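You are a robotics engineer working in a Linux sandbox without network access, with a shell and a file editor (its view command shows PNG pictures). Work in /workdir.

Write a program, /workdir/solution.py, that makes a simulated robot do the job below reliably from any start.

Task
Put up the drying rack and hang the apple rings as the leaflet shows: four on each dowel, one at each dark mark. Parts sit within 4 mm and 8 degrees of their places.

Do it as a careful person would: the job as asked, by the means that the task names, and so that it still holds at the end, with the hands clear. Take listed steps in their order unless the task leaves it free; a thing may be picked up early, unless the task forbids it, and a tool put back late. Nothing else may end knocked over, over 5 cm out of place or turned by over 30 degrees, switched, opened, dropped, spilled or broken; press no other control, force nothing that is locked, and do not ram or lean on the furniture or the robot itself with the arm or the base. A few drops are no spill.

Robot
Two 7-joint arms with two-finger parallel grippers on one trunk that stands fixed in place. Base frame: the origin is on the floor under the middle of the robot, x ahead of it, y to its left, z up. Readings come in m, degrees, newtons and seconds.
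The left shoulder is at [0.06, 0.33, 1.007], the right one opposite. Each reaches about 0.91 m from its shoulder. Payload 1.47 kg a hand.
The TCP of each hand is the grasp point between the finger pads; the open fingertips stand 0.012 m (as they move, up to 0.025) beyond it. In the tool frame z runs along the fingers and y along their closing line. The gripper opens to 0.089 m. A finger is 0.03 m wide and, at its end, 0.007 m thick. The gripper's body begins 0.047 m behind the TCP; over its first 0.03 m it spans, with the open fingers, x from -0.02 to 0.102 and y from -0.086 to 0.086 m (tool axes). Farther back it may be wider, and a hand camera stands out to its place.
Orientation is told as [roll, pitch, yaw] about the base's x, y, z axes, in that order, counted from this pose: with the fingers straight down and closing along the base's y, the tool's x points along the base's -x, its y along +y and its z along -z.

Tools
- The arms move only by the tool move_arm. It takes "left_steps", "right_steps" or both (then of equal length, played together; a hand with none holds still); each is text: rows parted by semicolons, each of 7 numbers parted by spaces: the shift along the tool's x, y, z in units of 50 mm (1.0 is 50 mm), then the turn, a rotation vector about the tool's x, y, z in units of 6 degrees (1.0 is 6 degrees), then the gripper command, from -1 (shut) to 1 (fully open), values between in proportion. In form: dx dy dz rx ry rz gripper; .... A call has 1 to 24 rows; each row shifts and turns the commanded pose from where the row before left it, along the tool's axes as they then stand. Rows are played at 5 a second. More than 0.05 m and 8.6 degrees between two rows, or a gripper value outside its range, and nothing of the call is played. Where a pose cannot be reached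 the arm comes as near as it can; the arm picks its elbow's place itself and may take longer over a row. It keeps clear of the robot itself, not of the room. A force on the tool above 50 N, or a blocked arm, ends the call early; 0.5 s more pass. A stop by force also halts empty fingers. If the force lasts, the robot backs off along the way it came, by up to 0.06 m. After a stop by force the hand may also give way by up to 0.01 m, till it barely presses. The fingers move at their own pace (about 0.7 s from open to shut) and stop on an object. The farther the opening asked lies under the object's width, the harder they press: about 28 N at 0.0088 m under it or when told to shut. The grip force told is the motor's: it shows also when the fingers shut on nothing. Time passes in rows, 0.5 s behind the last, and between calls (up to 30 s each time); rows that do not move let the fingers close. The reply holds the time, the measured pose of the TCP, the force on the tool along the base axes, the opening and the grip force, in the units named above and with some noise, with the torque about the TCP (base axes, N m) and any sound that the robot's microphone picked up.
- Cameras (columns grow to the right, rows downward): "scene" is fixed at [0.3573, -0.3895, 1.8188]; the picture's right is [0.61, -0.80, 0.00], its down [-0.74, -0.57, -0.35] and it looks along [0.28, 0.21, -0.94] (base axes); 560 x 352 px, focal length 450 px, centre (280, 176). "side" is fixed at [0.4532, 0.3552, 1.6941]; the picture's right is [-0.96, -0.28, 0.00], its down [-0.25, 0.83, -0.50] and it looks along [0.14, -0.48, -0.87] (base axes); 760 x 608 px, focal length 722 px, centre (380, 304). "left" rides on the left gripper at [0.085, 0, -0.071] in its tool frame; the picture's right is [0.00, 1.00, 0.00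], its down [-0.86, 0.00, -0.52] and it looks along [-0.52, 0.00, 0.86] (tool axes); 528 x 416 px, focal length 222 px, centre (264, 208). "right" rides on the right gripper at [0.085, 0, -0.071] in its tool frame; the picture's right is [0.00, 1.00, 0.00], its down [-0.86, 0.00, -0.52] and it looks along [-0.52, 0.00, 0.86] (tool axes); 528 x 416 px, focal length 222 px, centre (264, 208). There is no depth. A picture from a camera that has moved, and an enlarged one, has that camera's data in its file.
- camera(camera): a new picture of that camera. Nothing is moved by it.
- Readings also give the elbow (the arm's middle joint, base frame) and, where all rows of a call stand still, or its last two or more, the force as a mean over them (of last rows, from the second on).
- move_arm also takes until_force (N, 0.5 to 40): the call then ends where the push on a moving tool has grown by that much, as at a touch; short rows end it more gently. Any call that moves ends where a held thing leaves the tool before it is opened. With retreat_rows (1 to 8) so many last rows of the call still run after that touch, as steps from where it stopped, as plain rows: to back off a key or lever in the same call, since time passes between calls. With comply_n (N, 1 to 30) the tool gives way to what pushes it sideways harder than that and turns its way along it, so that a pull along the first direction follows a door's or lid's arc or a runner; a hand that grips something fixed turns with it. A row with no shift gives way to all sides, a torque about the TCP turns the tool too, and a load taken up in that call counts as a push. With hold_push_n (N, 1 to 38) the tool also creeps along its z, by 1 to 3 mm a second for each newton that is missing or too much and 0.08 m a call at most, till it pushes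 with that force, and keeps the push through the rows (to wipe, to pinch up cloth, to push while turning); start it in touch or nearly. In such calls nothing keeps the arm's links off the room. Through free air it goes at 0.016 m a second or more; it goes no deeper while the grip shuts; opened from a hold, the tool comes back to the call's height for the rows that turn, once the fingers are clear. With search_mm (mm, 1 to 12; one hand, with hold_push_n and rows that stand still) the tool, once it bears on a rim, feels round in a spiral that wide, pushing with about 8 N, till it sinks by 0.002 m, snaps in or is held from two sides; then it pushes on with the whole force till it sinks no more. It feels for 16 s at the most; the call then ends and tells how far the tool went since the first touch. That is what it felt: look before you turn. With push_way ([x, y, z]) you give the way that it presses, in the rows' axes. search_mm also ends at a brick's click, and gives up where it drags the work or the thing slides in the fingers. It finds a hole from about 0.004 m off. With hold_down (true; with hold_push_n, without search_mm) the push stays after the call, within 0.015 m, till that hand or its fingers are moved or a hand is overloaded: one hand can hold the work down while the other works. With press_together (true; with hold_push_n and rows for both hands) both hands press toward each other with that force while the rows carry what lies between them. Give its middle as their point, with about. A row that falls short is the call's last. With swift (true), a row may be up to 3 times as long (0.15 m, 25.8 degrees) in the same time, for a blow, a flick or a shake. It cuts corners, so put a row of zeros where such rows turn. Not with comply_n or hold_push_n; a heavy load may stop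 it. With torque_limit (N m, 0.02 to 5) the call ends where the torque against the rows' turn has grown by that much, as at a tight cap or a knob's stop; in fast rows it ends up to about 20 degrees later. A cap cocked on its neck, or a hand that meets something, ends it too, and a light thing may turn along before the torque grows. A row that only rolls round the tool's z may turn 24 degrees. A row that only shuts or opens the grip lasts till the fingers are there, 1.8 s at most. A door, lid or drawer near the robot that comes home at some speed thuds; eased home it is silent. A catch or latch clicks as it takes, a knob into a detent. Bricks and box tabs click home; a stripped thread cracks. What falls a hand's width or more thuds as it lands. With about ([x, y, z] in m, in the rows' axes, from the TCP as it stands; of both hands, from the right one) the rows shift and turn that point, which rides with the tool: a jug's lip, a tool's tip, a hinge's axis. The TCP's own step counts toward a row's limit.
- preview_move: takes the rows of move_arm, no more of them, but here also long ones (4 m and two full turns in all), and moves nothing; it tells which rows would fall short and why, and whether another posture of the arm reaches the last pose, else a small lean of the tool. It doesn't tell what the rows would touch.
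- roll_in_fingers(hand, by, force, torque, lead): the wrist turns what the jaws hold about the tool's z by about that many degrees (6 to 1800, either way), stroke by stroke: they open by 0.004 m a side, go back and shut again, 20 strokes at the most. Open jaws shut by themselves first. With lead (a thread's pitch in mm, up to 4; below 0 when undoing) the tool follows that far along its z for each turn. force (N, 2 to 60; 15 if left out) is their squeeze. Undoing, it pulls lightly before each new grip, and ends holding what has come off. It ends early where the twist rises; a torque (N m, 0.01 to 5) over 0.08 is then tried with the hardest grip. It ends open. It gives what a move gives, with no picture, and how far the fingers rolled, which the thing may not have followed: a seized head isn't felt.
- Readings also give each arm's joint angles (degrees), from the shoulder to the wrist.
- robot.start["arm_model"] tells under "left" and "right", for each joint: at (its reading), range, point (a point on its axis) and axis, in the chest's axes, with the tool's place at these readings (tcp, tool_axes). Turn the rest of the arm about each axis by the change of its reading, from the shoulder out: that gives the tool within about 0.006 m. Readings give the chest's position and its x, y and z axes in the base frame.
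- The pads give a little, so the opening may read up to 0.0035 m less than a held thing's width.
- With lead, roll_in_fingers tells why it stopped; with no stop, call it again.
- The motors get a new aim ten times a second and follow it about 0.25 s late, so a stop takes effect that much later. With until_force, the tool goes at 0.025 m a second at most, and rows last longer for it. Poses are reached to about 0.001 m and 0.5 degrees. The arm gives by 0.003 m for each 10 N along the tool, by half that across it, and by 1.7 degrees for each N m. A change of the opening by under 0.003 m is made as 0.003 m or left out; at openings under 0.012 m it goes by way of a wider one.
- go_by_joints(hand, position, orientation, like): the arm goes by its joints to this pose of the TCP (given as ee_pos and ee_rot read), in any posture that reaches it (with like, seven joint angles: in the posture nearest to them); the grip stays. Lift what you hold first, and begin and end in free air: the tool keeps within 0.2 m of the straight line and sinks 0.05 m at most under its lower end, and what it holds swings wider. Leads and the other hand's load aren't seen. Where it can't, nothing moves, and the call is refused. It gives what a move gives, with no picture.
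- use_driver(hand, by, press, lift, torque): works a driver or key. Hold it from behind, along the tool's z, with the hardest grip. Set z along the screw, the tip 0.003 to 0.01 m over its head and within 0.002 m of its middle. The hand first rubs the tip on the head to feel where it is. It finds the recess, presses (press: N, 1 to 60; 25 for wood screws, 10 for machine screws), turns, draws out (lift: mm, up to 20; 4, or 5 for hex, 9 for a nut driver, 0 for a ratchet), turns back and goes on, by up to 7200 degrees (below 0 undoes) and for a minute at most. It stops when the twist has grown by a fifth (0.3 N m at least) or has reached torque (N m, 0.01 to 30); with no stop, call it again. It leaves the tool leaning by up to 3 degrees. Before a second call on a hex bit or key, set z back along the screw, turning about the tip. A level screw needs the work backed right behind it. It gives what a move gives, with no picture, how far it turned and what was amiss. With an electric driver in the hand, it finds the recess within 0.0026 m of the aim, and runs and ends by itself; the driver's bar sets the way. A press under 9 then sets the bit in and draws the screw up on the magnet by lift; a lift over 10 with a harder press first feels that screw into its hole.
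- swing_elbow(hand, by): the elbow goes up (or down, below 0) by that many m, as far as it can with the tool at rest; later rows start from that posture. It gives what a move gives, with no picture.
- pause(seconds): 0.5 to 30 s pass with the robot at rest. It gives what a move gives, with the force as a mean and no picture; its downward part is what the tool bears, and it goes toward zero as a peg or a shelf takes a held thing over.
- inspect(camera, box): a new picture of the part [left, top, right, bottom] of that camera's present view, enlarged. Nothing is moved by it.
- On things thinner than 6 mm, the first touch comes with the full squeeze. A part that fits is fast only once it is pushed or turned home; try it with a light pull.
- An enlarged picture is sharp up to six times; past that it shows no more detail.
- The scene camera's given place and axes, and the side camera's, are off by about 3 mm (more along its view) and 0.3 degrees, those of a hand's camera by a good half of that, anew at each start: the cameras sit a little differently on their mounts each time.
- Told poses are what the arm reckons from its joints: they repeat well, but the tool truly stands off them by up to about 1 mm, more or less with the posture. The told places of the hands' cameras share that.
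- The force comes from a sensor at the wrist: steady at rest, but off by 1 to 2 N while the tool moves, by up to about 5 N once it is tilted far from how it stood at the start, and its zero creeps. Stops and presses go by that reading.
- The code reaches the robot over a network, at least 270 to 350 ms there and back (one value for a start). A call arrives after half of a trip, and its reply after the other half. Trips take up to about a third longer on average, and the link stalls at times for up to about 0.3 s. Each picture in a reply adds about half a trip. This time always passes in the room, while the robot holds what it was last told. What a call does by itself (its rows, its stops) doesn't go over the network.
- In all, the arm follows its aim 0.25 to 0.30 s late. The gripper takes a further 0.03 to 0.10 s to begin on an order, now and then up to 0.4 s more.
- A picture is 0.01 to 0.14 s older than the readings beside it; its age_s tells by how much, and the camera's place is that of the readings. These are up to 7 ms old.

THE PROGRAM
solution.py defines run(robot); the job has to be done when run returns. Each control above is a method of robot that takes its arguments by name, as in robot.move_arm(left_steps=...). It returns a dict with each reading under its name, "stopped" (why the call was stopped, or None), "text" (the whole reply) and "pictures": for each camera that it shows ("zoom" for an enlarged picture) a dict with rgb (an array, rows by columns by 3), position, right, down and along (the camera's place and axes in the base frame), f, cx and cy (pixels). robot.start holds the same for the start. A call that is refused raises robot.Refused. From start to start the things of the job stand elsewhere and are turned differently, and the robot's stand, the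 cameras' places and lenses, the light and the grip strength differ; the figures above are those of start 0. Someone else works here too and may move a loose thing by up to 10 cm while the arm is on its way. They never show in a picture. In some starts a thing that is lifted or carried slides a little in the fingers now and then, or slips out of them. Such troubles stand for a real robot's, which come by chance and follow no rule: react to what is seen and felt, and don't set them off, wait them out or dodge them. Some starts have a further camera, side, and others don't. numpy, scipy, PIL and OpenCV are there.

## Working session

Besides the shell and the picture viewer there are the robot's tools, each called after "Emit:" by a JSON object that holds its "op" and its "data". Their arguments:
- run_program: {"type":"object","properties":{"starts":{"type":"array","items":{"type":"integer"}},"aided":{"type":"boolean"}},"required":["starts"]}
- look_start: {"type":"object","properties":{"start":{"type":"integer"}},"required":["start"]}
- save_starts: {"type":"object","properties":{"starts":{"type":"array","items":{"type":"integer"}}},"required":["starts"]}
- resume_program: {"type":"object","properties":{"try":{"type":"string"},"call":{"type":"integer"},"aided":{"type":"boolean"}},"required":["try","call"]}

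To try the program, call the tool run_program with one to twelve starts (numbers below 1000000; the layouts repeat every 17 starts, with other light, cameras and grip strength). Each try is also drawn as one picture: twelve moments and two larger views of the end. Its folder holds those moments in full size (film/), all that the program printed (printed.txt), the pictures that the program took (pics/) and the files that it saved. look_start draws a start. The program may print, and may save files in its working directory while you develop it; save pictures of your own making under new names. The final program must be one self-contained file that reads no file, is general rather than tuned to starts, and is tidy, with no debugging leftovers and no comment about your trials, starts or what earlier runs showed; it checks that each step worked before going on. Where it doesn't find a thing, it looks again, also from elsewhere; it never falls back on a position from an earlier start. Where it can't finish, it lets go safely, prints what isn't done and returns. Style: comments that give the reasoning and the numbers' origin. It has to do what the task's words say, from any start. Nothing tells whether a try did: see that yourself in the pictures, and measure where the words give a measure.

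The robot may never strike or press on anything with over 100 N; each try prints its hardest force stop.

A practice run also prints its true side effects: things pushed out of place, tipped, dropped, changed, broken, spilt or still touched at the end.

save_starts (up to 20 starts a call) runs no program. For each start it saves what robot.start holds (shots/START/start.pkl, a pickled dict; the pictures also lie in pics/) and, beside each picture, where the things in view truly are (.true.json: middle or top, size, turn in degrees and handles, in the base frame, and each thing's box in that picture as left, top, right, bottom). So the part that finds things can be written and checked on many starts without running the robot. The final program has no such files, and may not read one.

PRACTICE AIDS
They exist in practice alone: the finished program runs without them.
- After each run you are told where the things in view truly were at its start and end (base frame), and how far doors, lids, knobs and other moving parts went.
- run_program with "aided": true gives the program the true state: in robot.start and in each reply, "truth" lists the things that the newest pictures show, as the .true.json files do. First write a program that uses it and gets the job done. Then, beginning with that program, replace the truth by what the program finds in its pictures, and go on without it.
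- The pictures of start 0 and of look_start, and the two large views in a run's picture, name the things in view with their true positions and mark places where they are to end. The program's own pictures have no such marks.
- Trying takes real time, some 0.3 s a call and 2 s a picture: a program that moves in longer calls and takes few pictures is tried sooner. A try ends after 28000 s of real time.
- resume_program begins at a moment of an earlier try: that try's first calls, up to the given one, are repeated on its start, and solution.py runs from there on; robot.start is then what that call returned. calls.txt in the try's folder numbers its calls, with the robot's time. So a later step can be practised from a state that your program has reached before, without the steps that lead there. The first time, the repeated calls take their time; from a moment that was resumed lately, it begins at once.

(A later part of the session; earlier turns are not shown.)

```bash
cd /workdir && cat src/e_world.py
```

```text
# ---------------------------------------------------------------- what is where

class World:
    """The things on the table. How far the job has come is read from where they are."""
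    KINDS = (Base, Post, Dowel, Ring, Mat)          # those that hide others first

    def __init__(self):
        self.things = []
        self.rest = []                              # the block of the dowels' stand, once it is known
        self.middle = np.array([0.7, 0, TABLE])     # of the work: straight ahead until the base is seen
        self.belied = []                            # places of finds that turned out doubtful
        self.bare = np.zeros(GRID_CELLS, np.uint8)
        self.table = None                           # the cells that belong to the table's top
        self.tall = None                            # each cell's distance to walls, leaflets and the like

    def all(self, kind):
        return [t for t in self.things if type(t) is kind]

    def parts(self):
        return [t for t in self.things if type(t) is not Mat]

    def others(self, part):
        return [p.block() for p in self.parts() if p is not part]

    def forget(self, *parts):
        self.things = [t for t in self.things if t not in parts]

    def doubt(self, *parts):
        self.belied += [part.pose.p for part in parts]
        self.forget(*parts)

    def missing(self):
        return [kind for kind in self.KINDS if len(self.all(kind)) < kind.count]

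    def is_complete(self):
        return self.missing() in ([], [Mat])

    @property
    def base(self):
        return next(iter(self.all(Base)), None)

    # -- the rack

    def post_in(self, row, side):
        seat = self.base.seat(row, side)
        return next((p for p in self.all(Post) if norm(p.pose.p - seat.p) < SOCKET_DEEP / 2
                     and abs(p.pose.R[:, 1] @ seat.R[:, 1]) > 0.9), None)

    def dowel_in(self, row):
        bed = self.base.bed(row)
        return next((d for d in self.all(Dowel) if abs(d.pose.R[:, 1] @ bed.R[:, 1]) > 0.998
                     and np.all(np.abs(bed.local(d.pose.p)) < [0.006, 0.032, 0.006])), None)

    def rings_on(self, dowel, toward=1):
        """The rings round a dowel, in their order toward a side."""
        rings = [r for r in self.all(Ring) if dowel.block().distance(r.pose.p) < HOLE_R
                 and abs(r.pose.R[:, 2] @ dowel.pose.R[:, 1]) > 0.6]
        return sorted(rings, key=lambda r: toward * dowel.station_of(r.pose.p))

    def placed(self):
        rings = [ring for dowel in self.all(Dowel) for ring in self.rings_on(dowel)]
        if not self.base:
            return rings
        return rings + [self.post_in(row, side) for row in ROWS for side in SIDES] + [self.dowel_in(row) for row in ROWS]

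    def loose(self, kind):
        placed = self.placed()
        return [p for p in self.all(kind) if not p.carried and p not in placed]

    def is_full(self, row):
        dowel = self.base and self.dowel_in(row)
        return bool(dowel) and len(self.rings_on(dowel)) == len(MARKS)

    def faults(self):
        if not self.base:
            yield 'the base was not found'
            return
        for row, name in zip(ROWS, ('far', 'near')):
            yield from (f'a {name} post is missing' for side in SIDES if not self.post_in(row, side))
            if not self.is_full(row):
                yield f'the {name} dowel ' + ('lacks rings' if self.dowel_in(row) else 'is not in its forks')

    # -- measuring

    def in_sight(self, part, pictures, points=15):
        return sum(len(p.outline(part, part.pose, self.others(part))[0]) for p in pictures) >= points

    def measure(self, part, pictures, play, reach=0.004, needed=0.6, starts=()):
        """Refine a part's pose from pictures; False if they do not show it there."""
        pose, support, _ = best_fit(part, pictures, play, reach, self.others(part), [part.pose, *starts])
        if support >= needed:
            part.pose = pose
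        return support >= needed

    def seek(self, part, pictures, guesses, play, reach=0.004, needed=0.6):
        """The same for a part that may be at any of some poses."""
        others = self.others(part)
        pose, support, _ = max((fit(type(part)(g), pictures, play, reach, others) for g in guesses), key=lambda f: f[1])
        if support >= needed:
            part.pose = pose
        return support >= needed

    def measure_base(self, pictures, play, slide, needed=0.6):
        """The same for the base, with all that stands on it; True also where it is out of sight.
        Half of its edges still fit when it has slid along them, so after a poor fit such slides are tried."""
        base = self.base
        riders = {p: base.pose.inverse() * p.pose for p in self.placed() if p and not p.carried}
        if self.in_sight(base, pictures) and not self.measure(base, pictures, play, needed=0.72):
            slid = [base.pose * Pose(by * way) for way in (X, -X, Y, -Y) for by in np.arange(0.006, slide, 0.006)]
            if not self.seek(base, pictures, [base.pose, *slid], play, needed=needed):
                return False
        for rider, place in riders.items():
            rider.pose = base.pose * place
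        return True

    def ground(self, part):
        """A part lies on something, which tells its height and tilt better than the pictures do:
        its underside takes the lowest plane that clears all beneath it. Where that hangs on the
        last 2 mm of an edge, the pictures decide."""
        level = part.pose.squared(Z)
        thick = np.abs(level.R[2]) @ part.half
        outline = (Block(level, part.half, part.disc).skin(0.01) - level.p) * [1, 1, 0]
        under = np.vstack([share * outline for share in (1, 0.8, 0.6, 0.4)])
        lower = [t for t in self.all(Base) + self.all(Ring) if t.pose.p[2] < level.p[2] - thick / 2]
        on_stand = type(part) is Dowel and -0.004 < level.p[2] - thick - TABLE - REST_SEAT < 0.008
        rests = []
        for margin in (-0.002, 0.002):
            heights = np.full(len(under), TABLE + REST_SEAT * on_stand)
            for floor in self.all(Mat) + lower:
                over = floor.block().distance(under + np.r_[level.p[:2], floor.pose.p[2]]) < margin
                heights[over] = np.maximum(heights[over], floor.pose.p[2] + floor.half[2])
            a, b, height = linprog(Z, -(under + Z), -heights, bounds=(None, None)).x
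            rests.append(Pose(np.r_[level.p[:2], height + thick], level.squared(unit([-a, -b, 1])).R))
        best = min(rests, key=lambda pose: pose.gap_to(part.pose)[1])
        if best.is_near(part.pose, 0.007 if best.p[2] < part.pose.p[2] else 0.015, 9):     # it cannot be sunk in
            part.pose = best

    # -- finding

    def distance_to_tall(self, points):
        if self.tall is None:
            return np.ones(len(points))
        cells = np.clip(np.rint((points[:, :2] - GRID_FROM) / CELL).astype(int), 0, GRID_CELLS - 1)
        return self.tall[cells[:, 0], cells[:, 1]]

    def map_table(self, survey):
        """What hides more of the table than the kit can (0.25 m square) counts as tall. A wall
        beside the table is taken to go on toward the robot."""
        self.bare |= survey.bare()
        widths = self.bare.sum(1)
        front = np.argmax(widths > widths.max() / 2)
        self.bare[:front] = 0
        self.table = cv2.morphologyEx(np.pad(self.bare, 125), cv2.MORPH_CLOSE, np.ones((125, 125)))[125:-125, 125:-125]
        free = self.table.copy()
        free[:front + 10] = self.table[front:front + 20].max(0)
        self.tall = cv2.distanceTransform(free, cv2.DIST_L2, 5) * CELL

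    def drop_moved(self, pictures):
        """Forget what is no longer where it was. Only near pictures can tell that."""
        if self.base and not self.measure_base(pictures, Base.play, 0.1, Base.shown):
            self.forget(self.base)
        for thing in [t for kind in self.KINDS[1:] for t in self.loose(kind)]:
            near = [p for p in pictures if norm(p.eye - thing.pose.p) < 0.43]
            if self.in_sight(thing, near, 40):
                pose, support, _ = fit(thing, near, thing.play, 0.005, self.others(thing))
                if support < 0.8 * thing.shown or norm(pose.p - thing.pose.p) > 0.008:
                    self.forget(thing)

    def survey_of(self, pictures):
        known = collections.defaultdict(list, {Dowel.stuff: list(self.rest)})
        for part in self.parts():
            known[part.stuff].append(part.block())
        return Survey(pictures, known)

    def search(self, pictures, kinds=KINDS, fallen=False):
        """Search the pictures for those of some kinds that are missing."""
        survey = self.survey_of(pictures)
        self.map_table(survey)
        for kind in [k for k in kinds if k in self.missing()]:
            for guess in survey.guesses(kind, kind.fallen if fallen else kind.laid_out, self.table):
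                # Where a find was belied, more is asked the next time.
                needed = kind.shown + 0.12 * min(2, sum(norm(guess.p - place) < 0.008 for place in self.belied))
                self.add(kind, pictures, kind(guess).twins(), kind(guess).play, needed)
        for part in self.loose(Post) + self.loose(Dowel) + self.loose(Ring):
            self.ground(part)
        self.place_rest()
        if self.base:
            self.middle = self.base.pose.p

    def search_rack(self, picture):
        """What is in the rack has much the tint of the base, so each place there is tried instead."""
        def add(kind, guesses):
            return self.add(kind, [picture], guesses, kind.play_in_rack, kind.shown + 0.1)
        for row in ROWS:
            for side in SIDES:
                add(Post, [self.base.seat(row, side)])
            add(Dowel, [self.base.bed(row) * Pose(y * Y) for y in np.arange(-0.03, 0.031, 0.006)])
        for dowel in set(self.all(Dowel)) - set(self.loose(Dowel)):
            while add(Ring, [dowel.hanging(y, askew) for y in np.arange(-0.12, 0.121, 0.005) for askew in (0, -15, 15)]):
                pass

    def add(self, kind, pictures, guesses, play, needed):
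        """Take a missing thing into the list; False if the pictures show it at none of some poses."""
        if kind not in self.missing():
            return False
        fits = [fit(kind(g), pictures, play, 0.005, self.others(None)) for g in guesses if self.is_vacant(kind(g))]
        for pose, support, count in sorted(fits, key=lambda found: -found[1]):
            if support >= needed and count >= 25 and self.is_vacant(kind(pose)):
                self.things.append(kind(pose))
                return True
        return False

    def is_vacant(self, thing):
        """Whether nothing known is where a thing would be; a dowel may pass through a ring."""
        points = Block(thing.pose, thing.half / 2).skin(0.01)
        return not any(np.mean(t.block().distance(points) < 0) > 0.3 for t in self.things
                       if {type(t), type(thing)} != {Ring, Dowel} and (type(t) is Mat) == (type(thing) is Mat))

    def place_rest(self):
        """The stand lies midway under its two dowels, 44 mm apart; under one, on either side."""
        on_it = [d.pose for d in self.loose(Dowel) if abs(d.pose.p[2] - DOWEL_R - TABLE - REST_SEAT) < 0.001]
        if on_it and not all(self.rest and self.rest[0].distance(p.p) < 0 for p in on_it):
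            middle = np.mean([p.p for p in on_it], 0) * [1, 1, 0] + (TABLE + REST_HALF[2]) * Z
            self.rest = [Block(Pose(middle, on_it[0].R), REST_HALF + 0.022 * X * (len(on_it) == 1))]
```

```bash
cd /workdir && cat src/g_job.py | head -400
```

```text
# ---------------------------------------------------------------- the job

def up_and_near(along, roll):
    """The direction square to a level axis, rolled from straight up toward the robot."""
    near = unit(np.cross(along, Z))
    near *= -np.sign(near[0])
    return np.cos(np.radians(roll)) * unit(Z - along * along[2]) + np.sin(np.radians(roll)) * near


def from_above(grip, side=Z):
    """The stops down to a grip; the last 22 mm may come from one side."""
    near = grip.shifted(0.022 * side)
    return [near.shifted(0.038 * Z), near, grip]


class Job:
    GRIP_DEEP = 0.028               # length of dowel between the pads while it is threaded
    GRIP_SHORT = 0.0115             # ... and when centred: it stands 14 mm out of the post
    PAD_CORNER = np.array([0.015, 0, fingertip(Dowel.width)])       # the one that reaches farthest along it
    LEAN, ROLL = 20, 70             # of the hand that holds a dowel, see end_grip
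    RAISED = SLOT_DEEP - DOWEL_R + RING_R + 0.007       # above its bed, ring and fingers pass the posts by 7 mm
    # Places to look from (ahead, aside, height), round by round as long as something is missing.
    VIEWPOINTS = (((-0.06, 0.22, 0.28), (-0.19, 0.06, 0.28), (-0.22, 0.32, 0.28)),
                  ((-0.04, 0.36, 0.24), (-0.06, 0.08, 0.24), (-0.24, 0.16, 0.22)),
                  ((-0.14, 0.38, 0.2), (-0.14, 0.2, 0.2), (-0.12, -0.08, 0.3)))

    def __init__(self, robot):
        self.robot, self.world = robot, World()
        readings = dict(robot.start)
        self.left, self.right = self.hands = [Hand(robot, self.world, n, readings) for n in ('left', 'right')]
        self.left.other, self.right.other = self.right, self.left
        self.trued = set()          # the rows that have been set right
        self.checked = False        # whether the last look at the whole rack found all in place
        self.setbacks = 0           # troubles since a step last worked

    @property
    def row(self):
        """The row whose turn it is."""
        return next((row for row in ROWS if row not in self.trued), None)

    def hand_on(self, side):
        return self.left if side > 0 else self.right

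    def attempt(self, action, *arguments, times=1):
        """Whether an action went through without a trouble."""
        for _ in range(times):
            try:
                action(*arguments)
                return True
            except Exception as trouble:        # whatever it was, the hands must not be left in the work
                print(trouble)
        return False

    def do(self):
        if self.attempt(self.look_around, times=3):
            for _ in range(70):     # without troubles the job has 19 steps
                self.setbacks = 0 if self.attempt(self.step) else self.setbacks + 1
                if self.checked or self.setbacks > 6:
                    break
                if self.setbacks:
                    self.attempt(self.recover, times=2)
        self.finish()

    def step(self):
        """Do the next thing in the leaflet's order."""
        world = self.world
        if not world.base:
            raise Trouble('the base is not to be seen')
        for side, row in itertools.product(SIDES, ROWS):
            if not world.post_in(row, side):
                return self.set_post(row, side)
        if self.row:
            return self.work_on_row(self.row, self.hand_on(-self.row))
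        self.look_over_rack()

    def work_on_row(self, row, holder):
        world, threader = self.world, holder.other
        for hand in self.hands:
            if type(hand.held) is Dowel and (hand is threader or self.grip_depth(hand) < 0.7 * self.GRIP_DEEP):
                return self.lay(hand, row)      # from its forks it can be taken properly
        dowel = holder.held or world.dowel_in(row)
        rings = world.rings_on(dowel, threader.side) if dowel else []
        wanted = len(rings) < len(MARKS) and (threader.load or world.loose(Ring))
        if not holder.load:
            if not dowel:
                return self.take_dowel(holder, row)
            return self.lift_dowel(holder, row) if wanted else self.true_row(holder, row)
        if not threader.load:
            self.hold_level(holder, row)
            for ring, mark in zip(rings, MARKS):
                place = dowel.hanging(threader.side * mark).p
                if norm(ring.pose.p - place) > 0.008:       # it slipped on the way in
                    self.move_hung_ring(threader, dowel, ring, place)
                    return self.look_at_hung_ring(threader, ring)
        if not wanted:
            return self.lay(holder, row)
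        if threader.load or self.take_ring(threader, MARKS[len(rings)]):
            self.thread(threader, row, MARKS[len(rings)])

    # -- looking round, and starting afresh after a trouble

    def look_around(self):
        for hand in self.hands:
            hand.raise_elbow()
        for hand in self.hands:
            for aside in (0.3, 0.25, 0.35):
                hand.travel(hand.viewpoint(-0.1, aside))
                if hand.calibrate():
                    break
        pictures = [hand.look() for hand in self.hands]
        self.world.search(pictures, [Base])
        self.survey(pictures)

    def survey(self, pictures):
        """Let the free hands look over the table until everything is accounted for."""
        world, free = self.world, [hand for hand in self.hands if not hand.load]
        for viewpoints in self.VIEWPOINTS:
            for hand in free:
                hand.other.make_way()
                pictures += [hand.look() for place in viewpoints if hand.go(hand.viewpoint(*place))]
            world.drop_moved(pictures)
            world.search(pictures)
            if world.base and free and not world.is_complete():
                world.search_rack(self.overlook(free[-1]))
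                world.search(pictures, fallen=True)
            if world.is_complete():
                break

    def recover(self):
        """Find out what the hands really hold and where everything is now."""
        world = self.world
        for hand in sorted(self.hands, key=lambda h: type(h.held) is Dowel):
            part = hand.held
            if part and not hand.still_holds():
                world.forget(*hand.load)
                hand.release(hand.came_with)
                hand.back_off()
            elif part and part in world.placed():
                hand.release(hand.gap + 0.012)
                hand.back_off()
            elif type(part) is Post and part.pose.p[2] < TABLE + 0.1:
                hand.move(hand.pose.shifted(0.02 * Z), pace=0.01)       # if it slid, it may reach into a socket
            elif not part and hand.pose.p[2] < Hand.CRUISE + 0.03:
                hand.open(min(max(hand.gap + 0.01, hand.asked), Hand.WIDEST))
                hand.back_off()
        self.survey([hand.look() for hand in self.hands])
        self.trued = {row for row in self.trued if world.is_full(row)}
        for hand in self.hands:
            if type(hand.held) is Dowel:
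                hand.carry(hand.held)
            elif hand.held and (self.setbacks in (2, 4) or not self.grip_is_known(hand)):
                self.set_down(hand)                         # this grip leads nowhere

    def finish(self):
        """Put down what is still held, take the hands away and tell what is not done."""
        for hand in sorted(self.hands, key=lambda h: type(h.held) is Dowel):
            if type(hand.held) is Dowel:
                self.attempt(self.lay, hand, self.row)
            elif hand.held:
                self.attempt(self.set_down, hand)
            if hand.held:
                self.attempt(hand.let_go)
        for hand in self.hands:
            self.attempt(hand.make_way)
        faults = list(self.world.faults()) or ['the rings are not checked to be in their places'] * (not self.checked)
        if faults:
            print('not done:', '; '.join(faults))

    def find_base_again(self, picture, slide=0):
        if not self.world.measure_base([picture], [0.003, 0.003, 0, 0, 0, 0.5], slide):
            raise Trouble('the base is not where it was')

    # -- taking and putting down

    def pick(self, hand, parts, grips, width=None, opening=None):
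        """Take one of some parts of a kind by the best of its `grips(part)`; False if none will do."""
        if not parts:
            return False
        hand.other.make_way()
        hand.open(opening or parts[0].opening)
        choice = hand.approach([option for part in parts for option in grips(part)], hand.asked)
        if not choice:
            return False
        part = choice.part
        self.look_closely(hand, part)
        # That choice was made from afar. Make it anew, keeping the hand's turn if that can be.
        choice = hand.approach([o._replace(cost=o.cost + hand.pose.gap_to(o.stops[0])[1]) for o in grips(part)], hand.asked)
        if not choice:
            return self.pick(hand, [p for p in parts if p is not part], grips, width, opening)
        _, near, grip = choice.stops
        hand.move(near)
        hand.settle(near, 0.001)
        if not hand.move(grip, guard=3.5) and hand.pose.gap_to(grip)[0] > 0.003:
            raise Trouble('the hand met something on its way down')
        if type(part) is not Ring:
            hand.settle(grip, 0.0008)
        # The pads draw the part to their middle, and square a post.
        closing = hand.pose.R[:, 1]
        if type(part) is Post:
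            part.pose = part.pose.squared(closing)
        if type(part) is not Dowel:
            part.pose = part.pose.shifted(closing * (closing @ (hand.pose.p - grip.p)))
        if not hand.grasp(part, width):
            raise Trouble('the fingers missed')
        hand.move(hand.pose.shifted({Post: 0.012, Ring: 0.02, Dowel: 0.025}[type(part)] * Z), pace=0.01)
        return True

    def look_closely(self, hand, part):
        """Measure a loose part from just above. One picture tells its height and tilt poorly: the ground gives those."""
        world, pictures = self.world, [hand.look_at(part)]
        play = [0.003] * 3 + list(np.minimum(part.play[3:], 0.5 + 5 * part.pose.R[2] ** 2))
        nudged = [part.pose.shifted([x, y, 0]) for x, y in itertools.product(np.arange(-0.01, 0.011, 0.005), repeat=2)]
        guesses = part.twins() if type(part) is Post and part.upright else [part.pose]
        if not (world.seek(part, pictures, guesses, play) or world.seek(part, pictures, nudged, play, needed=0.7)):
            world.doubt(part)
            raise Trouble('a part is not where it was')
        world.ground(part)

    def fetch(self, hand, parts, grips, width=None, opening=None):
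        """Take one of some parts that lie awkwardly and put it down for a hand, in as good a stance as
        can be. `grips(part)` gives costs and the stops to a grip. False if none can be taken."""
        def onward(taker, rank, part, grip):
            held = grip.inverse() * part.pose
            choice = taker.choose(self.spots(part, held, hand.side, part.stances(held)[rank]), taker.asked, {part: held})
            return choice and [grip.shifted(0.06 * Z), *choice.stops]

        def options(taker, rank, part):
            return [Option(cost, stops, part, partial(onward, taker, rank, part, stops[-1])) for cost, stops in grips(part)]
        for rank, taker in itertools.product(range(3), (hand, hand.other)):
            if not taker.load and self.pick(taker, parts, partial(options, taker, rank), width, opening):
                self.set_down(taker, hand.side)
                return True
        return False

    def near(self, hand, kind):
        """The loose parts of a kind on a hand's side or in the middle."""
        return [p for p in self.world.loose(kind) if hand.side * (p.pose.p - self.world.middle)[1] > -BASE_HALF[1]]

    def give_up(self, hand, kind):
        """What cannot be taken though it is near may have been a false find."""
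        self.world.doubt(*self.near(hand, kind))
        raise Trouble(f'no {kind.__name__.lower()} can be taken')

    def spots(self, part, held, side, stances):
        """Ways to put a held part down on a clear and even spot beside the rack."""
        world = self.world
        for x, y in itertools.product(np.arange(-0.16, 0.05, 0.025), np.arange(0.18, 0.35, 0.025)) if stances else ():
            spot = (world.middle + [x, side * y, 0]) * [1, 1, 0] + (TABLE + 0.003) * Z
            size = np.abs(stances[0]) @ part.half
            outline = Block(Pose(spot), size * [1, 1, 0.01], part.disc).skin(0.01)
            on_mat = np.min([np.ones(len(outline)), *(np.abs(m.pose.local(outline)[:, :2]).max(1) - MAT_HALF[0]
                                                      for m in world.all(Mat))], 0)
            clear = min([0.06, *(b.distance(outline).min() for b in world.others(part) + world.rest)])
            if (on_mat.min() > 0.006 or on_mat.max() < -0.006) and clear > 0.015:
                # To stand it up, the arm needs a lying post's fork away from it if near, else toward it.
                for R in (R for R in stances if R[0, 2] * (spot[0] - 0.65) < 0.001):
                    tool = Pose(spot + (size[2] + 2 * MAT_HALF[2] * (on_mat[0] < 0)) * Z, R) * held.inverse()
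                    yield Option(20 * norm(spot - part.pose.p) - 200 * clear - 3 * tool.R[0, 0], [tool.shifted(0.025 * Z), tool])

    @staticmethod
    def grip_is_known(hand):
        return hand.measure_grip([hand.look_at(hand.held)], [0.001, 0.001, 0.001, 2, 2, 2])

    def set_down(self, hand, side=None):
        part = hand.held
        if not self.grip_is_known(hand):
            hand.regrip(part.pose.shifted(-0.015 * Z))      # it may have slid down so far
        for stances in part.stances(hand.load[part]):
            choice = hand.approach(self.spots(part, hand.load[part], side or hand.side, stances), hand.came_with, pace=0.02)
            if choice:
                hand.move(choice.stops[-1].shifted(-0.02 * Z), pace=0.003, guard=2.5)
                hand.release(hand.came_with)
                self.world.ground(part)
                return hand.back_off()
        raise Trouble('there is no room to put a part down')

    # -- posts

    def seated_tool(self, grip, seat):
        """The tool's pose when the post that it holds so is in its seat, with the hand on the near side."""
        tools = [seat * Pose(np.zeros(3), turn(Z, a)) * grip.inverse() for a in (0, 180)]
        return max(tools, key=lambda tool: tool.R[:, 2] @ seat.R[:, 0])

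    def set_post(self, row, side):
        world, hand = self.world, self.hand_on(side)
        seat = world.base.seat(row, side)

        def grips(post):
            """Pads on the two slotted faces, 13 mm under the top; tilted, the arm reaches the far sockets."""
            heading = heading_of(pointing(post.pose.R[:, 0], X))
            aside = side * world.base.pose.local(post.pose.p)[1]
            for tilt in (35, 42, 28, 21, 50) if post.upright else ():
                grip = placing([-0.003, 0, 0.012], leaning(heading, tilt), post.pose.at((POST_HALF[2] - 0.013) * Z))
                tool = self.seated_tool(grip.inverse() * post.pose, seat)
                for twist, _ in hand.postures(*from_above(grip), tool.shifted(0.03 * Z), tool)[:1]:
                    # The inner post first: it would stand in the way of the outer one.
                    cost = abs(tilt - 35) / 5 + max(0, twist - 70) / 10 + 100 * (aside < 0) + 50 * abs(aside)
                    yield Option(cost, from_above(grip), post, lambda tool=tool: [tool.shifted(0.03 * Z), tool])

        def any_grips(post):
            """Also for a fallen one: somewhere along it, the pads' corner at or past its axis. At the
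            first five tilts the camera clears the table both while the post lies and when it stands."""
            for roll, tilt, under, past in itertools.product(
                    (0, 90, 180, 270), (70, 77, -40, -50, 35, 55, 90, 110, 130, -70, -90, -110, -130),
                    (0.03, 0.018, 0.045, 0.06, 0.072), (0.006, 0)):
                R = post.pose.R @ leaning(roll, tilt)
                across = post.pose.R @ turn(Z, roll) @ X * np.sign(tilt)
                grip = placing([0.015 * np.sign(R[:, 0] @ across), 0, fingertip(post.width)], R,
                               post.pose.at((POST_HALF[2] - under) * Z) + past * across)
                if R[2, 2] < -0.5 and (-60 < tilt < 80 or not post.upright):
                    yield 100 * abs(under - 0.03) + 4 * (not past) - 3 * R[0, 0], from_above(grip)
        if hand.other.load:
            return self.set_down(hand.other)
        if not hand.load:
            # A fallen post comes first: it may lie where the next one is to go.
            fallen = [post for post in self.near(hand, Post) if not post.upright]
            for post in fallen:
                self.look_from_both_sides(hand, post)
            if self.fetch(hand, fallen, any_grips):
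                return
        if hand.load or self.pick(hand, world.loose(Post), grips):
            self.insert(hand, row, side)
        elif not self.fetch(hand, [post for post in world.loose(Post) if post.upright], any_grips):
            self.give_up(hand, Post)

    def look_from_both_sides(self, hand, post):
        """See how a fallen post lies. In line with it, its fork cannot be told from its foot."""
        world, pictures, across = self.world, [], unit(np.cross(post.pose.R[:, 2], Z))
        hand.other.make_way()
        for side in SIDES:
            for aside in side * np.outer((0.14, 0.09, 0.04, -0.01, -0.06), across):
                R = leaning(0, hand.DOWNWARD - np.degrees(np.arctan2(aside[0], 0.25)))
                goal = placing(hand.mount.p, R, post.pose.p + aside + 0.25 * Z)
                if hand.postures(goal, hand.home) and hand.go(goal, then=[hand.home]):
                    pictures.append(hand.look_at(post))
                    break
        if len(pictures) < 2:
            return
        # It may lean on something with one end, and be rolled too.
        guesses = [Pose(twin.p + 0.006 * Z * (tilt != 0), turn(across, tilt) @ twin.R @ turn(Z, roll))
                   for twin in post.twins() for roll in (0, 30, 60) for tilt in (0, -14, 14)]
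        if not world.seek(post, pictures, guesses, [0.005] * 3 + [8, 8, 15], 0.008, 0.5):
            world.doubt(post)
            raise Trouble('a fallen post is not where it seemed')

        def evidence(twin):
            _, support, count = fit(Slot(twin), pictures, [0.0003, 0.0003, 0.001, 0, 0, 0], 0.002, world.others(post))
            return count * (support - 0.3)      # by chance, a third of the points find an edge
        post.pose = max(post.twins(), key=evidence)

    def insert(self, hand, row, side):
        world, post = self.world, hand.held

        def tool(height, short=0):
            return self.seated_tool(hand.load[post], world.base.seat(row, side) * Pose([-short, 0, height]))
        # Held 25 mm short, the post leaves its socket open to view: one picture shows both, so that
        # the camera's errors drop out. The socket leaves it only 0.5 mm a side.
        hand.travel(tool(SOCKET_DEEP + 0.01, 0.025), then=[tool(0)], pace=0.02)
        socket = world.base.seat(row, side).at([[0.04, s * 0.03, SOCKET_DEEP - POST_HALF[2]] for s in SIDES])
        picture = hand.look(np.vstack([post.block().skin(0.05), socket]))
        if not hand.measure_grip([picture], [0.002, 0.0003, 0.001, 0.2, 2, 0.2]):
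            raise Trouble('the post sits badly in the fingers')
        self.find_base_again(picture)
        hand.move(tool(SOCKET_DEEP + 0.004), pace=0.01)
        hand.settle(tool(SOCKET_DEEP + 0.004))
        hand.move(tool(-0.008), pace=0.003, guard=8)
        if not world.post_in(row, side):
            hand.feel_down()
        if not world.post_in(row, side):
            hand.move(tool(SOCKET_DEEP + 0.01), pace=0.01)
            raise Trouble('the post does not go in')
        hand.release(post.opening)
        post.pose = world.base.seat(row, side)
        hand.move(hand.pose.shifted(0.06 * Z), pace=0.02)
        if not world.measure(post, [hand.look_at(post)], post.play_in_rack, needed=0.5):
            world.forget(post)
            raise Trouble('the post is not in its socket')

    # -- dowels

    def end_grip(self, dowel_pose, side, deep, roll, sunk=0.002):
        """The tool's pose with the last `deep` of the dowel's end on that side between the pads.

        The hand leans away from the rings, to leave room for the other one and for the posts.
        Rolled toward the robot, its pads lie above and below the dowel: they then bear the rings'
        lever by pressure, while friction alone lets the dowel sag at about 0.07 N m (four rings).
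        """
        inward = pointing(dowel_pose.R[:, 1], -side * Y)
        out = up_and_near(inward, roll)
        R = frame(np.sin(np.radians(self.LEAN)) * inward - np.cos(np.radians(self.LEAN)) * out, inward)
        corner = dowel_pose.p + (deep - DOWEL_HALF) * inward - sunk * out
        return placing(self.PAD_CORNER, R, corner)

    def holding_at(self, holder, grip, row, height, before=0, roll=ROLL):
        """The pose of a hand that holds a dowel so, at a height over its forks, with the pads just
        outside the post. The dowel is then still 16 mm too far toward that hand."""
        along = pointing(grip.R[:, 1], X)
        bed = self.world.base.bed(row)
        inward = -holder.side * bed.R[:, 1]
        return placing(grip.p + along * (along @ (self.PAD_CORNER - grip.p)),
```

```bash
cd /workdir && cat src/g_job.py | tail -n +401
```

```text
                       frame(inward, up_and_near(inward, roll)) @ frame(along, -Z).T,
                       bed.at([-before, holder.side * (DOWEL_HALF - self.GRIP_SHORT), height]))

    def take_dowel(self, holder, row):
        """A fallen dowel may leave room only for a short grip, or only at its other end."""
        def grips(hand, deep, dowel):
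            for roll, sunk in itertools.product((0, 10, 20, 30, -10, -20), (0.002, 0.0005, -0.002)):
                grip = self.end_grip(dowel.pose, hand.side, deep, roll, sunk)
                # The farther one first, so that none is carried over the other.
                yield Option(abs(roll - 10) / 10 + 1500 * (0.002 - sunk) - 300 * dowel.pose.p[0], from_above(grip), dowel,
                             partial(self.dowel_way, hand, grip.inverse() * dowel.pose, row))
        if holder.other.load:
            return self.set_down(holder.other)
        for hand, deep in itertools.product((holder, holder.other), (self.GRIP_DEEP, self.GRIP_SHORT)):
            if self.pick(hand, self.world.loose(Dowel), partial(grips, hand, deep)):
                stops = self.dowel_way(hand, hand.load[hand.held], row)
                for i in range(3):
                    hand.go(stops[i], then=stops[i + 1:], pace=0.02)
                self.hold_level(hand, row)
                self.measure_dowel(hand)
                if Ring in self.world.missing():        # if it had fallen, they may have stayed on it
                    self.world.search_rack(self.overlook(hand.other))
                    hand.carry(hand.held)
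                return
        self.give_up(holder, Dowel)

    def dowel_way(self, holder, grip, row):
        """Low to the rack, up in front of the near posts, over them to its own, and down. At first
        its end stands well out beside the base, where it could be taken again after a fall."""
        out = 0.025 * holder.side * self.world.base.pose.R[:, 1]
        return [*(self.holding_at(holder, grip, -1, height, before, roll=20).shifted(out)
                  for height, before in ((-0.035, 0.1), (-0.03, 0.03), (0.025, 0.03))),
                *(self.holding_at(holder, grip, row, height) for height in (self.RAISED, 0))]

    def grip_depth(self, holder):
        return DOWEL_HALF - abs(holder.held.pose.local(holder.pose.at(self.PAD_CORNER))[1])

    def hold_level(self, holder, row):
        """Bring the held dowel to where it is threaded: level, over its forks."""
        dowel = holder.held
        station, laid = (self.holding_at(holder, holder.load[dowel], row, height) for height in (self.RAISED, 0))
        ends = [[0, s * DOWEL_HALF, 0] for s in SIDES]
        off = norm(dowel.pose.at(ends) - (station * holder.load[dowel]).at(ends)).max()
        if off > 0.02:
            holder.travel(station, then=[laid], pace=0.02)
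        elif off > 0.0015:
            holder.move(station, pace=0.004)

    def measure_dowel(self, holder, *pictures):
        """See how the dowel sits in the fingers. The holder's camera lies in the plane in which it
        can swing, so once rings hide the marks, a picture from elsewhere is needed too."""
        dowel, pads = holder.held, holder.pose.at(self.PAD_CORNER)
        swung = [dowel.pose.turned(turn(holder.pose.R[:, 1], a), pads) for a in (-4, -2, 2, 4) if pictures]
        lengthwise = 0.003 * (len(holder.load) == 1)        # only the marks tell that
        if not holder.measure_grip([holder.look_at(dowel), *pictures], [0.003, lengthwise, 0.003, 1.5, 0, 1.5], 0.006, swung):
            raise Trouble('the dowel sits badly in the fingers')

    def sight_tip(self, holder, picture):
        """Find the dowel's free tip through a ring's hole, and swing the dowel's pose to match."""
        dowel, pads = holder.held, holder.pose.at(self.PAD_CORNER)
        out = pointing(dowel.pose.R[:, 1], -holder.side * Y)
        tip = Tip(Pose(dowel.pose.p + DOWEL_HALF * out, frame(out, Z)))
        starts = [tip.pose * Pose([x, y, 0]) for x, y in itertools.product(np.arange(-0.004, 0.0041, 0.002), repeat=2)]
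        pose, support, _ = best_fit(tip, [picture], [0.004, 0.004, 0, 0, 0, 0], 0.002, (), starts)
        if support > 0.55:
            swing = np.cross(unit(tip.pose.p - pads), unit(pose.p - pads))
            holder.regrip(dowel.pose.turned(turn_by(np.degrees(swing)), pads))
        return support > 0.55

    def lay(self, holder, row):
        world, dowel = self.world, holder.held

        def tool(height):
            return self.holding_at(holder, holder.load[dowel], row, height)
        self.hold_level(holder, row)
        self.measure_dowel(holder, self.overlook(holder.other))
        holder.move(tool(0.013), pace=0.008)
        holder.settle(tool(0.013))
        holder.move(tool(0.0005), pace=0.002, guard=3)
        if not world.dowel_in(row):
            holder.move(tool(self.RAISED), pace=0.008)
            raise Trouble('the dowel does not go into the forks')
        holder.release(dowel.opening)
        holder.move(holder.pose.shifted(0.04 * holder.side * world.base.pose.R[:, 1]), pace=0.015)

    def shift_of(self, row):
        return self.world.base.bed(row).local(self.world.dowel_in(row).pose.p)[1]

    def grip_in_forks(self, hand, row, deep):
        """Come in from the side and take a dowel's end where it stands out of its post."""
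        dowel = self.world.dowel_in(row)
        # 1 mm high, so that the closing fingers lift the dowel rather than press on the post.
        grip = self.end_grip(dowel.pose, hand.side, deep, self.ROLL, 0.004).shifted(0.001 * Z)
        aside = grip.shifted((deep + 0.014) * hand.side * self.world.base.pose.R[:, 1])
        hand.open(dowel.opening)
        hand.travel(aside, then=[grip])
        hand.settle(aside)
        if not hand.move(grip, pace=0.004, guard=3) and hand.pose.gap_to(grip)[0] > 0.003:
            raise Trouble('the hand met something on its way to the dowel')
        hand.settle(grip)
        if not hand.grasp(dowel):
            raise Trouble('the fingers missed the dowel')
        return grip

    def shift_dowel(self, holder, row, goal):
        """Carry a dowel along in its forks by its very end. Slid instead, it would drag the loose posts askew."""
        along, shift = self.world.base.pose.R[:, 1], self.shift_of(row)
        hand = holder if min(holder.side * shift, holder.side * goal) > -0.004 else holder.other
        grip = self.grip_in_forks(hand, row, self.GRIP_SHORT + min(0, hand.side * shift, hand.side * goal * (hand is holder)))
        there = grip.shifted(((goal if hand is holder else 0) - shift) * along)
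        hand.move(grip.shifted(0.002 * Z), there.shifted(0.002 * Z), pace=0.004)
        hand.settle(there.shifted(0.002 * Z))
        hand.move(there.shifted(-0.0005 * Z), pace=0.002, guard=3)
        hand.release(Dowel.opening)
        hand.move(hand.pose.shifted(0.03 * hand.side * along), pace=0.015)

    def lift_dowel(self, holder, row):
        """Take a dowel out of its forks again, to thread the rings that it lacks."""
        if holder.other.load:
            return self.set_down(holder.other)
        self.inspect_row(holder.other, row)
        goal = holder.side * (self.GRIP_DEEP - self.GRIP_SHORT)
        if abs(self.shift_of(row) - goal) > 0.002:
            return self.shift_dowel(holder, row, goal)
        self.grip_in_forks(holder, row, self.GRIP_DEEP)
        holder.move(holder.pose.shifted(self.RAISED * Z), pace=0.006)

    # -- rings

    def ring_grip(self, ring, up, heading, tilt, sunk):
        """Across the ring, with the pads' lowest corner `sunk` under its middle plane; at a steep
        tilt that corner is just past its centre."""
        axes = frame(up, X + 0.01 * Y) @ turn(Z, heading)
        corner = ring.pose.p + axes @ [0.0015 - 0.014 * max(0, 1 - tilt / 45), 0, -sunk]
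        return placing([-0.015, 0, fingertip(ring.width)], axes @ leaning(0, tilt), corner)

    def take_ring(self, hand, mark):
        """False if a ring first had to be put where it can be taken."""
        world = self.world

        def farness(ring):
            return 100 * norm(ring.pose.p - self.turning_place(hand))

        def onward(ring, grip):
            held = grip.inverse() * ring.pose
            stops = self.threading(hand, ring, held, mark)
            return stops and [self.ring_level(hand, held), *stops]

        def grips(ring):
            """The steep tilt lets the dowel pass the camera later on. A ring on its rim leaves
            both faces free, and room for an even steeper one."""
            up = pointing(ring.pose.R[:, 2], Z)
            faces, tilts = ([up], (57, 52, 46)) if up[2] > 0.3 else ([up, -up], (57, 65, 72))
            for face, heading, tilt, sunk in itertools.product(faces, range(-75, 76, 15), tilts, (0.003, 0.001)):
                grip = self.ring_grip(ring, face, heading, tilt, sunk)
                cost = farness(ring) + abs(heading + 15 * hand.side) / 20 + abs(57 - tilt) / 3 + 4 * (sunk < 0.003)
                yield Option(cost, from_above(grip), ring, partial(onward, ring, grip))

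        def any_grips(ring):
            for face, heading, tilt in itertools.product((1, -1), range(-180, 180, 15), (0, 20, 35, 50)):
                grip = self.ring_grip(ring, face * ring.pose.R[:, 2], heading, tilt, 0.003)
                if grip.R[2, 2] < -0.5:
                    yield farness(ring) - 2 * grip.R[0, 0], from_above(grip)

        def wall_grips(ring):
            """In a tight spot: the corner of one pad in the hole, the other pad outside the rim."""
            for face, heading, tilt, side in itertools.product((1, -1), range(-180, 180, 15), (45, 37, 53), SIDES):
                axes = frame(face * ring.pose.R[:, 2], X + 0.01 * Y) @ turn(Z, heading)
                # Unless it is tilted by 45 degrees, the corner does not lie under the middle of its chord.
                corner = [-WALL_DIP / np.tan(np.radians(2 * tilt)), side * (RING_R - WALL_WIDTH / 2), RING_HALF - WALL_DIP]
                grip = placing([-0.015, 0, fingertip(WALL_WIDTH)], axes @ leaning(0, tilt), ring.pose.p + axes @ corner)
                if grip.R[2, 2] < -0.4 and axes[2, 2] > -0.3:
                    yield farness(ring) - 2 * grip.R[0, 0] + abs(tilt - 45) / 4, from_above(grip, axes[:, 2])
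        if not self.pick(hand, world.loose(Ring), grips):
            if not (self.fetch(hand, self.near(hand, Ring), any_grips)
                    or self.fetch(hand, self.near(hand, Ring), wall_grips, WALL_WIDTH, WALL_OPENING)
                    or self.fetch(hand, world.loose(Ring), any_grips)):
                self.give_up(hand, Ring)
            return False
        held = hand.load[hand.held]
        hand.go(self.ring_level(hand, held), then=self.threading(hand, hand.held, held, mark) or (), pace=0.025)
        return True

    def turning_place(self, hand):
        """Where a ring is turned upright: beside the rack, low, and far from the table's edge."""
        return self.world.base.pose.at([0, hand.side * 0.21, 0.045])

    def ring_level(self, hand, held):
        heading = heading_of(self.world.base.pose.R[:, 0]) - 15 * hand.side
        R = turn(Z, heading) @ frame(pointing(held.R[:, 2], X), Z).T
        return placing(held.p, R, self.turning_place(hand) - 0.018 * Z)

    def threading(self, hand, ring, held, mark):
        """The stops by which a ring, held so, is slid over the free tip to a mark (counted toward
        that tip), or None. At the second stop the camera sees the tip through the ring's hole."""
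        dowel = hand.other.held
        out = pointing(dowel.pose.R[:, 1], hand.side * Y)
        axis = pointing(held.R[:, 2], X)
        options = []
        for roll, skew in itertools.product((0, 15, 30, 45), (0, 4, 8, 12)):
            # Tipping the ring a little takes the camera off the dowel's line; it swings back by its weight.
            R = turn(unit(np.cross(out, Z)), skew) @ frame(out, up_and_near(out, roll)) @ frame(axis, -Z).T
            # The top of the hole is where it will hang.
            at_mark = placing(held.p, R, dowel.pose.p + (mark + HOLE_R * np.sin(np.radians(skew))) * out)
            sighting = placing(held.p + 0.025 * unit(held.p - hand.mount.p), R, dowel.pose.p + DOWEL_HALF * out)
            options.append(Option(abs(roll - 15) / 15 + skew / 2, [
                placing(held.p, R, self.turning_place(hand)), sighting, at_mark.shifted((DOWEL_HALF + 0.02 - mark) * out),
                at_mark, at_mark.shifted(-(HANG - 0.003) * Z), at_mark * Pose(-0.07 * Z)], ring))
        choice = hand.choose(options, ring.opening, load={})
        return choice and choice.stops

    def thread(self, hand, row, mark):
        holder, ring = hand.other, hand.held

        def plan():
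            stops = self.threading(hand, ring, hand.load[ring], mark)
            if not stops:
                raise Trouble('the ring cannot be brought to the dowel')
            return stops

        def sight():
            stops = plan()
            if hand.pose.gap_to(stops[1])[1] > 30:
                hand.go(stops[0], then=stops[1:], pace=0.025)
            hand.travel(stops[1], then=stops[2:], pace=0.02)
            picture = hand.look_at(ring)
            if not hand.measure_grip([picture], [0.002, 0.002, 0.00015, 5, 5, 0]):
                raise Trouble('the ring sits badly in the fingers')
            return self.sight_tip(holder, picture)
        if not sight():
            self.measure_dowel(holder, self.overlook(hand))
            self.hold_level(holder, row)
            sight()
        before_tip, at_mark, lowered, away = plan()[2:]
        hand.settle(before_tip, 0.001)
        hand.move(at_mark, pace=0.018)
        hand.settle(at_mark, 0.0007)
        hand.move(lowered, pace=0.004)
        hand.release(ring.opening)
        ring.pose = holder.held.hanging(hand.side * mark)
        holder.carry(ring)
        hand.move(away, pace=0.02)
        self.look_at_hung_ring(hand, ring)

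    def look_at_hung_ring(self, hand, ring):
        holder, dowel = hand.other, hand.other.held
        picture = hand.look_at(ring, dowel)
        if not self.measure_hung_ring(dowel, ring, picture):
            holder.unload(ring)
            raise Trouble('the ring does not hang where it should')
        holder.carry(ring)
        self.measure_dowel(holder, picture)

    def measure_hung_ring(self, dowel, ring, picture):
        """False, and the ring is forgotten, if it does not hang near its place."""
        station = dowel.station_of(ring.pose.p)
        guesses = [dowel.hanging(station + by, askew) for by in (0, -0.005, 0.005) for askew in (0, -10, 10, -20, 20)]
        if not self.world.seek(ring, [picture], guesses, ring.play_in_rack, 0.005):
            self.world.forget(ring)
            return False
        ring.pose = Pose(dowel.hanging(dowel.station_of(ring.pose.p)).p, ring.pose.R)
        return True

    def move_hung_ring(self, hand, dowel, ring, place):
        """Nip a hung ring's top between its faces, which squares it, and carry it along to a place."""
        along = pointing(dowel.pose.R[:, 1], Y)
        under = dowel.pose.p + dowel.station_of(ring.pose.p) * along
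        shift = along * ((place - under) @ along)

        def grips():
            for tilt in (30, 40, 20, 50):
                # The fingertips stay 6 mm from the dowel.
                grip = placing([0, 0, fingertip(2 * RING_HALF) + DOWEL_R + 0.006], leaning(heading_of(along) - 90, tilt), under)
                yield Option(abs(tilt - 30) / 10, [grip * Pose(-0.05 * Z), grip, grip.shifted(shift)], ring)
        hand.other.make_way()
        hand.open(0.026)
        choice = hand.approach(grips(), hand.asked)
        if not choice:
            raise Trouble('a hung ring cannot be reached')
        above, grip, goal = choice.stops
        hand.settle(above, 0.001)
        # As seen from afar or by the other hand, both places are up to 3 mm off for this one.
        self.world.measure(ring, [hand.look_at(ring)], [0.002, 0.002, 0.003, 5, 2, 0], needed=0.5)
        grip, goal = (pose.shifted(along * (along @ (ring.pose.p - under))) for pose in (grip, goal))
        if not hand.move(grip, guard=3):
            raise Trouble('the hand met something on its way to the hung ring')
        hand.other.unload(ring)
        if not hand.grasp(ring, 2 * RING_HALF):
            raise Trouble('the fingers missed the hung ring')
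        hand.move(grip.shifted(0.002 * Z), goal.shifted(0.002 * Z), pace=0.004)
        hand.settle(goal.shifted(0.0005 * Z))
        hand.release(0.02)
        ring.pose = dowel.hanging(dowel.station_of(place))
        hand.move(hand.pose * Pose(-0.05 * Z), pace=0.015)

    # -- truing and checking

    def overlook(self, hand):
        """A picture of the rack from above. The camera looks a little backward, past its fingers."""
        base = self.world.base.pose
        if abs(base.local(hand.other.pose.p)[1]) < 0.1:
            hand.other.make_way()
        for near, aside in ((0.02, 0.02), (0.04, 0.05), (0.07, 0.1)):
            R = leaning(heading_of(base.R[:, 0]), hand.DOWNWARD - 8)
            goal = placing(hand.mount.p, R, base.at([-near, hand.side * aside, 0.31]))
            if hand.pose.is_near(goal, 0.005, 2) or (hand.postures(goal) and hand.go(goal)):
                picture = hand.look(Block(base, BASE_HALF + [0, 0.02, 0.09]).skin(0.1))
                self.find_base_again(picture, 0.02)
                return picture
        raise Trouble('the rack cannot be looked at')

    def inspect_row(self, viewer, row):
        world, picture = self.world, self.overlook(viewer)
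        dowel = world.dowel_in(row)
        rings = world.rings_on(dowel)
        guesses = [world.base.bed(row) * Pose((self.shift_of(row) + by) * Y) for by in (0, -0.006, 0.006)]
        if not world.seek(dowel, [picture], guesses, dowel.play_in_rack, 0.006):
            world.forget(dowel, *rings)
            raise Trouble('the dowel is not in the forks')
        for ring in rings:
            if not self.measure_hung_ring(dowel, ring, picture):
                raise Trouble('a ring is not where it was hung')

    def rings_off(self, row, share):
        """The rings that are off by more than a share of the 4 mm and 8 degrees allowed, with their
        places. Where the dowel is not quite centred, they go between the mark and where it should be."""
        bed, half_shift, found = self.world.base.bed(row), self.shift_of(row) / 2, []
        for ring, mark in zip(self.world.rings_on(self.world.dowel_in(row), -row), MARKS):
            place = bed.at([0, -row * mark + half_shift, -HANG])
            turned = angle_between(pointing(ring.pose.R[:, 2], Y), bed.R[:, 1])
            if norm(ring.pose.p - place) + abs(half_shift) > share * 0.004 or turned > share * 8:
                found.append((ring, place))
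        return found

    def true_row(self, holder, row):
        """Centre the dowel, and set right each ring that is off by half of what is allowed."""
        for _ in range(4):
            self.inspect_row(holder.other, row)
            if abs(self.shift_of(row)) > 0.0015:
                self.shift_dowel(holder, row, 0)
            elif self.rings_off(row, 0.5):
                for ring, place in self.rings_off(row, 0.5):
                    self.move_hung_ring(self.hand_on((place - self.world.middle)[1]), self.world.dowel_in(row), ring, place)
            else:
                break
        self.trued.add(row)

    def look_over_rack(self):
        """The last check, with the hands off the work."""
        world = self.world
        if not world.is_complete():
            self.survey([])         # with both hands free, all of the table can be seen
        self.left.make_way()
        for row in ROWS:
            if world.dowel_in(row):
                self.inspect_row(self.right, row)
            lacking = not world.dowel_in(row) or (world.loose(Ring) and not world.is_full(row))
            if lacking or abs(self.shift_of(row)) > 0.0025 or self.rings_off(row, 0.7):
                self.trued.discard(row)
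        self.checked = self.trued == set(ROWS)


def run(robot):
    Job(robot).do()
```

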